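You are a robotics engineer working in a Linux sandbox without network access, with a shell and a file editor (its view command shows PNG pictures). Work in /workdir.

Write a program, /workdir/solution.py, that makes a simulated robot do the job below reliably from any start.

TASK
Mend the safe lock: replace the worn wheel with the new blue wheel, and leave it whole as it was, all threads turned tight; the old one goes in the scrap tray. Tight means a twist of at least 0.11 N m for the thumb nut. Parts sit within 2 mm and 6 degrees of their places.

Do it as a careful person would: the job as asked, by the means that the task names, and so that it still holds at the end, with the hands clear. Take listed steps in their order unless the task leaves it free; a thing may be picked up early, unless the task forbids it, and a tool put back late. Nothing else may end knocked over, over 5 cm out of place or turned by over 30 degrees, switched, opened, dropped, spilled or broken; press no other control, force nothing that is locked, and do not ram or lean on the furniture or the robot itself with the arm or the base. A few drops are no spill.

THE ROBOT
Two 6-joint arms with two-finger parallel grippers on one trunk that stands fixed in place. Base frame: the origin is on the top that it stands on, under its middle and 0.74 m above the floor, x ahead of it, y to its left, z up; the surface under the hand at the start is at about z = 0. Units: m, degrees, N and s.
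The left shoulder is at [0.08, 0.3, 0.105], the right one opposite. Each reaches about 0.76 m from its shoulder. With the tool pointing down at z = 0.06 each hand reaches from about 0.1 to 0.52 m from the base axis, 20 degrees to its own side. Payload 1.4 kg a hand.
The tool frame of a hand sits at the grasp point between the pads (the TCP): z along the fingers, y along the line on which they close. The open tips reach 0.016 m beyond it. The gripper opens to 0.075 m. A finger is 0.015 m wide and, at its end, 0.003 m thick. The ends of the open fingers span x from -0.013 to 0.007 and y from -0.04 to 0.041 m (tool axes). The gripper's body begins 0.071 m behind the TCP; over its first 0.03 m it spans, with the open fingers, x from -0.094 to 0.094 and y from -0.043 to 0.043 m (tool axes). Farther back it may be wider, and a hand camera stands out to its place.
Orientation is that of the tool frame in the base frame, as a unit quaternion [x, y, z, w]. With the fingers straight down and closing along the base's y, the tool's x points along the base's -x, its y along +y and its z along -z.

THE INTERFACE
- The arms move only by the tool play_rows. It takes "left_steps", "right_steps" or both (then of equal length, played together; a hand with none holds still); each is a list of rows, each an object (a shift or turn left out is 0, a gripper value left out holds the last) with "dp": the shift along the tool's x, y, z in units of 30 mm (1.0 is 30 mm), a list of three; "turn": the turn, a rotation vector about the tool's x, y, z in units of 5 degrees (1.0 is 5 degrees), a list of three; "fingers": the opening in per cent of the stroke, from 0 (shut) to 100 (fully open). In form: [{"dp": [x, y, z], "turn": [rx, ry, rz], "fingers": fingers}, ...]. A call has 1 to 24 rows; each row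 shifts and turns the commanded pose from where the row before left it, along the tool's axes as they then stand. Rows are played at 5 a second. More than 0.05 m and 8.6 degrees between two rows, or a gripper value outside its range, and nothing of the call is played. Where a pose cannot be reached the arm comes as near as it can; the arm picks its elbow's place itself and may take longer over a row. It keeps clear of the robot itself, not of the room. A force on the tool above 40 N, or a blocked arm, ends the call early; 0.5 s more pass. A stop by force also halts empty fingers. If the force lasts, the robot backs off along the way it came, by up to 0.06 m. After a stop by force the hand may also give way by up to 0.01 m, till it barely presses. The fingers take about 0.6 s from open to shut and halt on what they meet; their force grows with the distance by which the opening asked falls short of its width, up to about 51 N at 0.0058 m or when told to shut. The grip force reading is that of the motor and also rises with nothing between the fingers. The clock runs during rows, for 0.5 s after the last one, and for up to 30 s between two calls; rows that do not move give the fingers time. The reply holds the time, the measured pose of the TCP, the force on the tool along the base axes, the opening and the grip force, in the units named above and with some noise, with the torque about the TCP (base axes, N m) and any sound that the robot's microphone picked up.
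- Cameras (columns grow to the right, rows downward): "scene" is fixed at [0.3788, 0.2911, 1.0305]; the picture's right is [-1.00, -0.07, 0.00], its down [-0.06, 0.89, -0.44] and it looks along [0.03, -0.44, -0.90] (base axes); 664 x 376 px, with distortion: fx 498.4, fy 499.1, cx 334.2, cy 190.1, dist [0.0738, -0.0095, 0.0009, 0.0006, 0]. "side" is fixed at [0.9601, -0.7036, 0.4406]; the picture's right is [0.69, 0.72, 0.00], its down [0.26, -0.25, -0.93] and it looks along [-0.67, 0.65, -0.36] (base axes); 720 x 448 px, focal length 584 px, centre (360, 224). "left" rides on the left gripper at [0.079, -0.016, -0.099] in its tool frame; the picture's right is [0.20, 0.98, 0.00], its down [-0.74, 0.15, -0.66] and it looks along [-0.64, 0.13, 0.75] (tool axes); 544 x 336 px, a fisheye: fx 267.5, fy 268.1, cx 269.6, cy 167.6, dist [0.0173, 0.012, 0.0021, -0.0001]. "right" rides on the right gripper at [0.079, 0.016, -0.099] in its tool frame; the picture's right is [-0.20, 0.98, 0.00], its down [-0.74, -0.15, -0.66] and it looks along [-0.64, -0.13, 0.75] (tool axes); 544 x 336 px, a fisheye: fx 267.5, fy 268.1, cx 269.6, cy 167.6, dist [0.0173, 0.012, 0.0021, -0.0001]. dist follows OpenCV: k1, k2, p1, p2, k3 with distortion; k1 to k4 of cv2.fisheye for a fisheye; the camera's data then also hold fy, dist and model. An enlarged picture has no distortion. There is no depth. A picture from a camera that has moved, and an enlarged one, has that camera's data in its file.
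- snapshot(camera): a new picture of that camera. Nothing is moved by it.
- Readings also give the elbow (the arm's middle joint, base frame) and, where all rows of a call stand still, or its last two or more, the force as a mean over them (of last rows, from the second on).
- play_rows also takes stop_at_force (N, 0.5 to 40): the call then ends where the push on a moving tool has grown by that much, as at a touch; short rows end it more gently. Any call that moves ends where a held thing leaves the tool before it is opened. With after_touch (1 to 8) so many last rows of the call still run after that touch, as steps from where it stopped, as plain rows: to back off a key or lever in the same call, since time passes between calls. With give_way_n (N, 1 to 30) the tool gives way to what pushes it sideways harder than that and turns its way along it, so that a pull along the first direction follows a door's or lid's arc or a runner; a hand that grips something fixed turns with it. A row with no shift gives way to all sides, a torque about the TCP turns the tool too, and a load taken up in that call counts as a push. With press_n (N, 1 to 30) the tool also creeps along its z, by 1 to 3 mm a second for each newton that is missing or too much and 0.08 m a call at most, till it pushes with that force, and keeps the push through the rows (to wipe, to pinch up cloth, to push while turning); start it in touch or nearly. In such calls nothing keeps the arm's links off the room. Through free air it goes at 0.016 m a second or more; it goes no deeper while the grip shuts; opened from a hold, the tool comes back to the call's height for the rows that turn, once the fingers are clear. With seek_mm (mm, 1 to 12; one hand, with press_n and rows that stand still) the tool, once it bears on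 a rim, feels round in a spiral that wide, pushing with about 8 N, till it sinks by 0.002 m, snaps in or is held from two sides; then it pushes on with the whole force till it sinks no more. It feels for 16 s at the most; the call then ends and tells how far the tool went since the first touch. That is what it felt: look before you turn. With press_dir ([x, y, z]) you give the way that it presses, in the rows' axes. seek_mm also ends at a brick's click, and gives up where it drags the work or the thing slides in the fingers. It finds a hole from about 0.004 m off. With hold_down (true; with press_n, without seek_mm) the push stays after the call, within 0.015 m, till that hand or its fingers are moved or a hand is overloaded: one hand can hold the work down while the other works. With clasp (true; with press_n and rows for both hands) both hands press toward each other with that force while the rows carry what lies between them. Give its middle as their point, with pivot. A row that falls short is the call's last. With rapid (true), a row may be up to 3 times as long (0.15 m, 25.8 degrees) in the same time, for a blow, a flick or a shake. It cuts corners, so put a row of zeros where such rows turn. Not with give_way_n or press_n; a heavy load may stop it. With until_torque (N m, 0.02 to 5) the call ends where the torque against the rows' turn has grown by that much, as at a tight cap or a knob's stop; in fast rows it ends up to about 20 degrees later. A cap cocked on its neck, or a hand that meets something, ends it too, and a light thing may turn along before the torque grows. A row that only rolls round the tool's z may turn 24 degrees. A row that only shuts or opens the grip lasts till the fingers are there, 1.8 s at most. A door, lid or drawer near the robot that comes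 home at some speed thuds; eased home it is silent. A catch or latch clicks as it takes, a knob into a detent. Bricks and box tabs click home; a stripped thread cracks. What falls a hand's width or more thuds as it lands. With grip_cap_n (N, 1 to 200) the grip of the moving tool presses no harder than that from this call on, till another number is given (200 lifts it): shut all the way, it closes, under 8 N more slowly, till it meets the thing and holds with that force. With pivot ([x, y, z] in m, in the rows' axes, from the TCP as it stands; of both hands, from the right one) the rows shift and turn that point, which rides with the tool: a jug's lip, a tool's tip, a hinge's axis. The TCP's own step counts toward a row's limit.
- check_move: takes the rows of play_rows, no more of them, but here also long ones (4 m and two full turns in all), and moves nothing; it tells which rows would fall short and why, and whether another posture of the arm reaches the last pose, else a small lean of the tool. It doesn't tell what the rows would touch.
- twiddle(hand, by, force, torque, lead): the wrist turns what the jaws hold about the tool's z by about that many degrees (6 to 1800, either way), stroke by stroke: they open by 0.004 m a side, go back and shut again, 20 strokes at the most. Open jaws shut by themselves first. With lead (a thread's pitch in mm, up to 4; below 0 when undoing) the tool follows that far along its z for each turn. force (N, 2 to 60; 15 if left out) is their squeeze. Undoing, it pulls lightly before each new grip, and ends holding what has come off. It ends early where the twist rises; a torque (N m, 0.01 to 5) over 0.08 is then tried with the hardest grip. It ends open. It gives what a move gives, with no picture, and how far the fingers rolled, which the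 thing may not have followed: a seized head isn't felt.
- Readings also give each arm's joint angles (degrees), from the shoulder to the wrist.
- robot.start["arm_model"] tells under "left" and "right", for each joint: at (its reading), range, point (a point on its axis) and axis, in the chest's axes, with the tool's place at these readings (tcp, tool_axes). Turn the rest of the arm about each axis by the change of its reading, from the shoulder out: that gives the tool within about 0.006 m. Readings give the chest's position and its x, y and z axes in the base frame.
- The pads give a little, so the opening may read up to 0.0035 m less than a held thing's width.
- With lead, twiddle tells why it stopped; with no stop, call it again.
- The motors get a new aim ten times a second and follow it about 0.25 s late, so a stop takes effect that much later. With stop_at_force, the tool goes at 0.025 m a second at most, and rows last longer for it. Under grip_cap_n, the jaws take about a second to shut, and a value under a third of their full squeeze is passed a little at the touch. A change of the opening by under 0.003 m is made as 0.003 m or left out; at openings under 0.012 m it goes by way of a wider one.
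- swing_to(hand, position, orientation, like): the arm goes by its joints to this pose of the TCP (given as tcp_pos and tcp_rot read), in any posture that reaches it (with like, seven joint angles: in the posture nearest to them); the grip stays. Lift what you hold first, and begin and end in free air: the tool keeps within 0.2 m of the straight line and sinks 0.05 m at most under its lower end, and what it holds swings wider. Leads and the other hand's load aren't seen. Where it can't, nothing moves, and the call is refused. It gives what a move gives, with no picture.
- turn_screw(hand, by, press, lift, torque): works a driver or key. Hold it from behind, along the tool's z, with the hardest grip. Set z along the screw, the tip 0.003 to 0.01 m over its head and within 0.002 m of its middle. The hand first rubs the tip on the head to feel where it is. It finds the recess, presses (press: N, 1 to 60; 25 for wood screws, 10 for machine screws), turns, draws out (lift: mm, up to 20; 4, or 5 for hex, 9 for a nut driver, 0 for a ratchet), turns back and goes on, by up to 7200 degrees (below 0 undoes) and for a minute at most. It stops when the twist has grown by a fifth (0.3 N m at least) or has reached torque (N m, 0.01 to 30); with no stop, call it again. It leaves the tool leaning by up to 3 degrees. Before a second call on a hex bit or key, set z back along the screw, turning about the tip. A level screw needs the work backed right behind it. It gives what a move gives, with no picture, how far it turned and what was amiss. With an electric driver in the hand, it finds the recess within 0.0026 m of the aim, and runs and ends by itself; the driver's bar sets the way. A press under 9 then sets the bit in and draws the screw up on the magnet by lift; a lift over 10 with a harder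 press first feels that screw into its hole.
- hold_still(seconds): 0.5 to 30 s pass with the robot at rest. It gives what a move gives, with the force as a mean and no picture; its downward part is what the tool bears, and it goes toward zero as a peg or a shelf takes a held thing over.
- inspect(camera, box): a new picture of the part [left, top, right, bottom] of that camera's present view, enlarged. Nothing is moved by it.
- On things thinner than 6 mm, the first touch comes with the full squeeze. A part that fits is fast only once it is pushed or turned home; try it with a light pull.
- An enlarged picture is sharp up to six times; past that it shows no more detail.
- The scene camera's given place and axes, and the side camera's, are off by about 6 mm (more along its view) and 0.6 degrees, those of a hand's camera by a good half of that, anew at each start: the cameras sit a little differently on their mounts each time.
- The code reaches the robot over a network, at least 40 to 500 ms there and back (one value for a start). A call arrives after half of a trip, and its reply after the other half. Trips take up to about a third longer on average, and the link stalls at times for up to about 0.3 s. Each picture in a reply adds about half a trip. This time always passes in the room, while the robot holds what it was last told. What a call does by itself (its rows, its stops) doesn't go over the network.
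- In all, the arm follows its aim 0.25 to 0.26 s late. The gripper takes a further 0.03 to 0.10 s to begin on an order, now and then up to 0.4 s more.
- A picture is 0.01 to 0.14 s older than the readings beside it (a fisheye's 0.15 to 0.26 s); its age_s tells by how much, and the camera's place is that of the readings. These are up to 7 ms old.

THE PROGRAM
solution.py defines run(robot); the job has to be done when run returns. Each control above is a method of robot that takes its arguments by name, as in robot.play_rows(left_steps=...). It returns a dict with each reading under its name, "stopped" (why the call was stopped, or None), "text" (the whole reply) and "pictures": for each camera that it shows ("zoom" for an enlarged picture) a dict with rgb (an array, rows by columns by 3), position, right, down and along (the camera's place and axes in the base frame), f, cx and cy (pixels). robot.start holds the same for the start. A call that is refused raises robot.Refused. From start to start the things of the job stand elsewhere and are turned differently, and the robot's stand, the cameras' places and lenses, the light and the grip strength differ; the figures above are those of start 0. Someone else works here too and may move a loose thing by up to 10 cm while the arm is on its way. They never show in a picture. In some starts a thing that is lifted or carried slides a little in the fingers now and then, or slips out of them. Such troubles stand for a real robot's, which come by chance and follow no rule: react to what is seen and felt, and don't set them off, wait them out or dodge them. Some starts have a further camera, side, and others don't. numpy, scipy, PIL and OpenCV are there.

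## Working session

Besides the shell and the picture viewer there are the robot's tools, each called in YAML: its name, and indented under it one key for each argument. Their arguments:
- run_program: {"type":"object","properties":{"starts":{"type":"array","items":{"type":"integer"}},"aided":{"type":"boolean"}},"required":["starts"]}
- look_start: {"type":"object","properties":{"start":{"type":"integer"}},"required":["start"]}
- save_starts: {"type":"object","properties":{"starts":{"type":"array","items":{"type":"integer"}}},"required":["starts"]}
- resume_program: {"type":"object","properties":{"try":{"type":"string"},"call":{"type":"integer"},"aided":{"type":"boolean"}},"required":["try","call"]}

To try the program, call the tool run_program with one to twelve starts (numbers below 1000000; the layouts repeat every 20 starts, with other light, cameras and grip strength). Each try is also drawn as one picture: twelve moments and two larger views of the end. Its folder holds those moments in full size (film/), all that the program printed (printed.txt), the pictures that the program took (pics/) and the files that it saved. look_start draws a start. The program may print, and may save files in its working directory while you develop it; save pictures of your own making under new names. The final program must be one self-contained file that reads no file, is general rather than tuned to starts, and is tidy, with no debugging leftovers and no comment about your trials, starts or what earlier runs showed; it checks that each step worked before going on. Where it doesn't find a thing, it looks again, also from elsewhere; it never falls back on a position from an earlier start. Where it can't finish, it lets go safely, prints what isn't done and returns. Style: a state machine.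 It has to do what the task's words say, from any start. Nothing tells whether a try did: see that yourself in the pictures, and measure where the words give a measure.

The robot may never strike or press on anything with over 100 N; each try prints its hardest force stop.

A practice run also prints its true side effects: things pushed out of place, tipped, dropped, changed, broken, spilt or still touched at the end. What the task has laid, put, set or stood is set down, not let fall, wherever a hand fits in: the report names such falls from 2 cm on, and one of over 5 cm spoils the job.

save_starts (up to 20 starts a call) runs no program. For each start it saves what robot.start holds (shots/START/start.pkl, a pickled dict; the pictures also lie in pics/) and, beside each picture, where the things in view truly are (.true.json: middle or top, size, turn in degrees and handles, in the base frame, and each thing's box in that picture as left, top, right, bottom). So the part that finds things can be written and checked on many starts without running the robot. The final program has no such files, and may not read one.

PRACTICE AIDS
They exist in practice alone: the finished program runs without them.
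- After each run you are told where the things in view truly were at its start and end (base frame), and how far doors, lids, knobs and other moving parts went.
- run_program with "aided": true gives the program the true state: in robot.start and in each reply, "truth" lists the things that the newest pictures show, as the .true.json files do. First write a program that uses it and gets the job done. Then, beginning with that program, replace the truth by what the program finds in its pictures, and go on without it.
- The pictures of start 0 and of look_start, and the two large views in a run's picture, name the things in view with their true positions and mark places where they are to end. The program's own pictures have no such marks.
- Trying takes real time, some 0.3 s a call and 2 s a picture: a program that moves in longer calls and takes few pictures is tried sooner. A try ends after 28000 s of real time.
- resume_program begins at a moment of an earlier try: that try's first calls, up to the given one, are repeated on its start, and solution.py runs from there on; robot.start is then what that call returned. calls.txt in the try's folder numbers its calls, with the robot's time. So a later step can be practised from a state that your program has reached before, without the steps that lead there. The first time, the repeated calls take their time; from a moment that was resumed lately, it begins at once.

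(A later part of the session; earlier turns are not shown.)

run_program:
  starts: [4,0,26,36,5,2]
  aided: true

```text
start 4: the program ran to its end; ended at 962 s after 1002 calls; force stops 0; side effects: none; picture: runs/025_start4/film.png
truly, at the start (base frame, m): blue wheel middle [0.25, 0.3, 0.016], turned -90.0 degrees; lock hood middle [0.3, 0.08, 0.03], turned -90.0 degrees; thumb nut middle [0.3, 0.122, 0.058], turned -90.0 degrees; thumb nut middle [0.3, 0.038, 0.058], turned -90.0 degrees; scrap top [0.27, -0.22, 0.004], turned -90.0 degrees; leaflet middle [0.504, 0.157, 0.133], turned -85.0 degrees; scrap tray middle [0.27, -0.22, 0.015], turned -90.0 degrees; relocker box middle [0.66, -0.42, 0.035], turned -90.0 degrees; dial ring box middle [0.66, 0.56, 0.055], turned -89.0 degrees
truly, at the end (base frame, m): green wheel middle [0.3, 0.08, 0.014], turned -90.0 degrees; blue wheel middle [0.25, 0.3, 0.016], turned -90.0 degrees; wheel spacer middle [0.3, 0.08, 0.031], turned -90.0 degrees; red wheel middle [0.296, -0.059, 0.004], turned -90.0 degrees; drive cam middle [0.168, 0.112, 0.004], turned -90.0 degrees; lock hood middle [0.17, -0.033, 0.022], turned -90.0 degrees; thumb nut middle [0.213, 0.143, 0.007], turned -8.0 degrees; thumb nut middle [0.185, 0.064, 0.007], turned -4.0 degrees; worn wheel middle [0.3, 0.08, 0.025], turned -90.0 degrees; scrap top [0.27, -0.22, 0.004], turned -90.0 degrees; leaflet middle [0.504, 0.157, 0.133], turned -85.0 degrees; scrap tray middle [0.27, -0.22, 0.015], turned -90.0 degrees; relocker box middle [0.66, -0.42, 0.035], turned -90.0 degrees
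TROUBLE: the spacer is nowhere to be seen (call 648)
TROUBLE: the spacer is nowhere to be seen (call 718)
TROUBLE: the spacer is nowhere to be seen (call 788)
TROUBLE: the spacer is nowhere to be seen (call 858)
TROUBLE: the spacer is nowhere to be seen (call 928)
TROUBLE: the spacer is nowhere to be seen (call 998)
END t 962.3 calls 1001

start 0: the program ran to its end; ended at 1064 s after 1048 calls; force stops 0; side effects: none; picture: runs/025_start0/film.png
truly, at the start (base frame, m): blue wheel middle [0.15, -0.1, 0.016], turned 0.0 degrees; lock hood middle [0.37, -0.05, 0.03], turned 0.0 degrees; thumb nut middle [0.328, -0.05, 0.058], turned 0.0 degrees; thumb nut middle [0.412, -0.05, 0.058], turned 0.0 degrees; scrap top [0.67, -0.08, 0.004], turned 0.0 degrees; leaflet middle [0.374, 0.134, 0.133], turned -8.0 degrees; scrap tray middle [0.67, -0.08, 0.015], turned 0.0 degrees
truly, at the end (base frame, m): green wheel middle [0.37, -0.05, 0.014], turned 0.0 degrees; blue wheel middle [0.15, -0.1, 0.016], turned 0.0 degrees; wheel spacer middle [0.37, -0.05, 0.031], turned 0.0 degrees; red wheel middle [0.255, -0.156, 0.004], turned 0.0 degrees; drive cam middle [0.237, -0.058, 0.004], turned 0.0 degrees; lock hood middle [0.442, -0.179, 0.022], turned 0.0 degrees; thumb nut middle [0.348, -0.16, 0.007], turned -122.0 degrees; thumb nut middle [0.311, -0.135, 0.007], turned 78.0 degrees; worn wheel middle [0.37, -0.05, 0.025], turned 0.0 degrees; scrap top [0.67, -0.08, 0.004], turned 0.0 degrees; leaflet middle [0.374, 0.134, 0.133], turned -8.0 degrees
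TROUBLE: the spacer is nowhere to be seen (call 694)
TROUBLE: the spacer is nowhere to be seen (call 764)
TROUBLE: the spacer is nowhere to be seen (call 834)
TROUBLE: the spacer is nowhere to be seen (call 904)
TROUBLE: the spacer is nowhere to be seen (call 974)
TROUBLE: the spacer is nowhere to be seen (call 1044)
END t 1063.7 calls 1047

start 26: the program ran to its end; ended at 1146 s after 1010 calls; force stops 0; side effects: none; picture: runs/025_start26/film.png
truly, at the start (base frame, m): blue wheel middle [0.1, -0.05, 0.016], turned 0.0 degrees; lock hood middle [0.32, 0.0, 0.03], turned 0.0 degrees; thumb nut middle [0.278, 0.0, 0.058], turned 0.0 degrees; thumb nut middle [0.362, 0.0, 0.058], turned 0.0 degrees; scrap top [0.62, -0.03, 0.004], turned 0.0 degrees; leaflet middle [0.435, 0.201, 0.133], turned 14.0 degrees; scrap tray middle [0.62, -0.03, 0.015], turned 0.0 degrees
truly, at the end (base frame, m): green wheel middle [0.32, 0.0, 0.014], turned 0.0 degrees; blue wheel middle [0.1, -0.05, 0.016], turned 0.0 degrees; wheel spacer middle [0.32, 0.0, 0.031], turned 0.0 degrees; red wheel middle [0.207, -0.094, 0.004], turned 0.0 degrees; drive cam middle [0.186, -0.005, 0.004], turned 0.0 degrees; lock hood middle [0.417, -0.149, 0.022], turned 0.0 degrees; thumb nut middle [0.261, -0.085, 0.007], turned 82.0 degrees; thumb nut middle [0.327, -0.114, 0.007], turned 82.0 degrees; worn wheel middle [0.32, 0.0, 0.025], turned 0.0 degrees; scrap top [0.62, -0.03, 0.004], turned 0.0 degrees; leaflet middle [0.435, 0.201, 0.133], turned 14.0 degrees; scrap tray middle [0.62, -0.03, 0.015], turned 0.0 degrees
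TROUBLE: the spacer is nowhere to be seen (call 656)
TROUBLE: the spacer is nowhere to be seen (call 726)
TROUBLE: the spacer is nowhere to be seen (call 796)
TROUBLE: the spacer is nowhere to be seen (call 866)
TROUBLE: the spacer is nowhere to be seen (call 936)
TROUBLE: the spacer is nowhere to be seen (call 1006)
END t 1145.2 calls 1009

start 36: the program ran to its end; ended at 914 s after 986 calls; force stops 0; side effects: none; picture: runs/025_start36/film.png
truly, at the start (base frame, m): blue wheel middle [0.53, 0.389, 0.016], turned -135.0 degrees; lock hood middle [0.41, 0.198, 0.03], turned -135.0 degrees; thumb nut middle [0.44, 0.228, 0.058], turned -135.0 degrees; thumb nut middle [0.38, 0.168, 0.058], turned -135.0 degrees; scrap top [0.177, 0.007, 0.004], turned -135.0 degrees; relocker box middle [0.311, -0.41, 0.035], turned -135.0 degrees; leaflet middle [0.593, 0.109, 0.133], turned -143.0 degrees; scrap tray middle [0.177, 0.007, 0.015], turned -135.0 degrees
truly, at the end (base frame, m): blue wheel middle [0.53, 0.389, 0.016], turned -135.0 degrees; wheel spacer middle [0.41, 0.198, 0.031], turned -135.0 degrees; red wheel middle [0.312, 0.102, 0.004], turned -135.0 degrees; drive cam middle [0.312, 0.228, 0.004], turned -135.0 degrees; lock hood middle [0.227, 0.172, 0.022], turned -135.0 degrees; thumb nut middle [0.348, 0.261, 0.007], turned -50.0 degrees; thumb nut middle [0.389, 0.298, 0.007], turned -52.0 degrees; worn wheel middle [0.41, 0.198, 0.025], turned -135.0 degrees; scrap top [0.177, 0.007, 0.004], turned -135.0 degrees; relocker box middle [0.311, -0.41, 0.035], turned -135.0 degrees; scrap tray middle [0.177, 0.007, 0.015], turned -135.0 degrees; leaflet middle [0.593, 0.109, 0.133], turned -143.0 degrees
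TROUBLE: the spacer is nowhere to be seen (call 632)
TROUBLE: the spacer is nowhere to be seen (call 702)
TROUBLE: the spacer is nowhere to be seen (call 772)
TROUBLE: the spacer is nowhere to be seen (call 842)
TROUBLE: the spacer is nowhere to be seen (call 912)
TROUBLE: the spacer is nowhere to be seen (call 982)
END t 914.0 calls 985

start 5: the program ran to its end; ended at 1226 s after 1002 calls; force stops 0; side effects: none; picture: runs/025_start5/film.png
truly, at the start (base frame, m): blue wheel middle [0.25, 0.3, 0.016], turned -90.0 degrees; lock hood middle [0.3, 0.08, 0.03], turned -90.0 degrees; thumb nut middle [0.3, 0.122, 0.058], turned -90.0 degrees; thumb nut middle [0.3, 0.038, 0.058], turned -90.0 degrees; scrap top [0.27, -0.22, 0.004], turned -90.0 degrees; leaflet middle [0.497, 0.198, 0.133], turned -84.0 degrees; scrap tray middle [0.27, -0.22, 0.015], turned -90.0 degrees; relocker box middle [0.66, -0.42, 0.035], turned -90.0 degrees; dial ring box middle [0.66, 0.56, 0.055], turned -89.0 degrees
truly, at the end (base frame, m): green wheel middle [0.3, 0.08, 0.014], turned -90.0 degrees; blue wheel middle [0.25, 0.3, 0.016], turned -90.0 degrees; wheel spacer middle [0.3, 0.08, 0.031], turned -90.0 degrees; red wheel middle [0.305, 0.22, 0.004], turned -90.0 degrees; drive cam middle [0.174, 0.113, 0.004], turned -91.0 degrees; lock hood middle [0.172, -0.027, 0.022], turned -90.0 degrees; thumb nut middle [0.221, 0.143, 0.007], turned -18.0 degrees; thumb nut middle [0.191, 0.064, 0.007], turned -13.0 degrees; worn wheel middle [0.3, 0.08, 0.025], turned -90.0 degrees; scrap top [0.27, -0.22, 0.004], turned -90.0 degrees; leaflet middle [0.497, 0.198, 0.133], turned -84.0 degrees; scrap tray middle [0.27, -0.22, 0.015],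 turned -90.0 degrees; relocker box middle [0.66, -0.42, 0.035], turned -90.0 degrees
TROUBLE: the spacer is nowhere to be seen (call 648)
TROUBLE: the spacer is nowhere to be seen (call 718)
TROUBLE: the spacer is nowhere to be seen (call 788)
TROUBLE: the spacer is nowhere to be seen (call 858)
TROUBLE: the spacer is nowhere to be seen (call 928)
TROUBLE: the spacer is nowhere to be seen (call 998)
END t 1225.4 calls 1001

start 2: the program ran to its end; ended at 1257 s after 1009 calls; force stops 0; side effects: none; picture: runs/025_start2/film.png
truly, at the start (base frame, m): blue wheel middle [0.25, 0.301, 0.016], turned -95.0 degrees; lock hood middle [0.3, 0.08, 0.03], turned -90.0 degrees; thumb nut middle [0.3, 0.122, 0.058], turned -90.0 degrees; thumb nut middle [0.3, 0.038, 0.058], turned -90.0 degrees; scrap top [0.27, -0.22, 0.004], turned -90.0 degrees; scrap tray middle [0.27, -0.22, 0.015], turned -90.0 degrees; leaflet middle [0.515, 0.112, 0.133], turned -70.0 degrees; relocker box middle [0.66, -0.42, 0.035], turned -90.0 degrees; dial ring box middle [0.66, 0.56, 0.055], turned -89.0 degrees
truly, at the end (base frame, m): green wheel middle [0.3, 0.08, 0.014], turned -90.0 degrees; blue wheel middle [0.25, 0.301, 0.016], turned -95.0 degrees; wheel spacer middle [0.3, 0.08, 0.031], turned -90.0 degrees; red wheel middle [0.155, 0.132, 0.004], turned -90.0 degrees; drive cam middle [0.289, -0.052, 0.004], turned -90.0 degrees; lock hood middle [0.171, -0.008, 0.022], turned -90.0 degrees; thumb nut middle [0.216, 0.143, 0.007], turned -8.0 degrees; thumb nut middle [0.191, 0.088, 0.007], turned -6.0 degrees; worn wheel middle [0.3, 0.08, 0.025], turned -90.0 degrees; scrap top [0.27, -0.22, 0.004], turned -90.0 degrees; scrap tray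 middle [0.27, -0.22, 0.015], turned -90.0 degrees; relocker box middle [0.66, -0.42, 0.035], turned -90.0 degrees; leaflet middle [0.515, 0.112, 0.133], turned -70.0 degrees
TROUBLE: the spacer is nowhere to be seen (call 655)
TROUBLE: the spacer is nowhere to be seen (call 725)
TROUBLE: the spacer is nowhere to be seen (call 795)
TROUBLE: the spacer is nowhere to be seen (call 865)
TROUBLE: the spacer is nowhere to be seen (call 935)
TROUBLE: the spacer is nowhere to be seen (call 1005)
END t 1256.3 calls 1008
```

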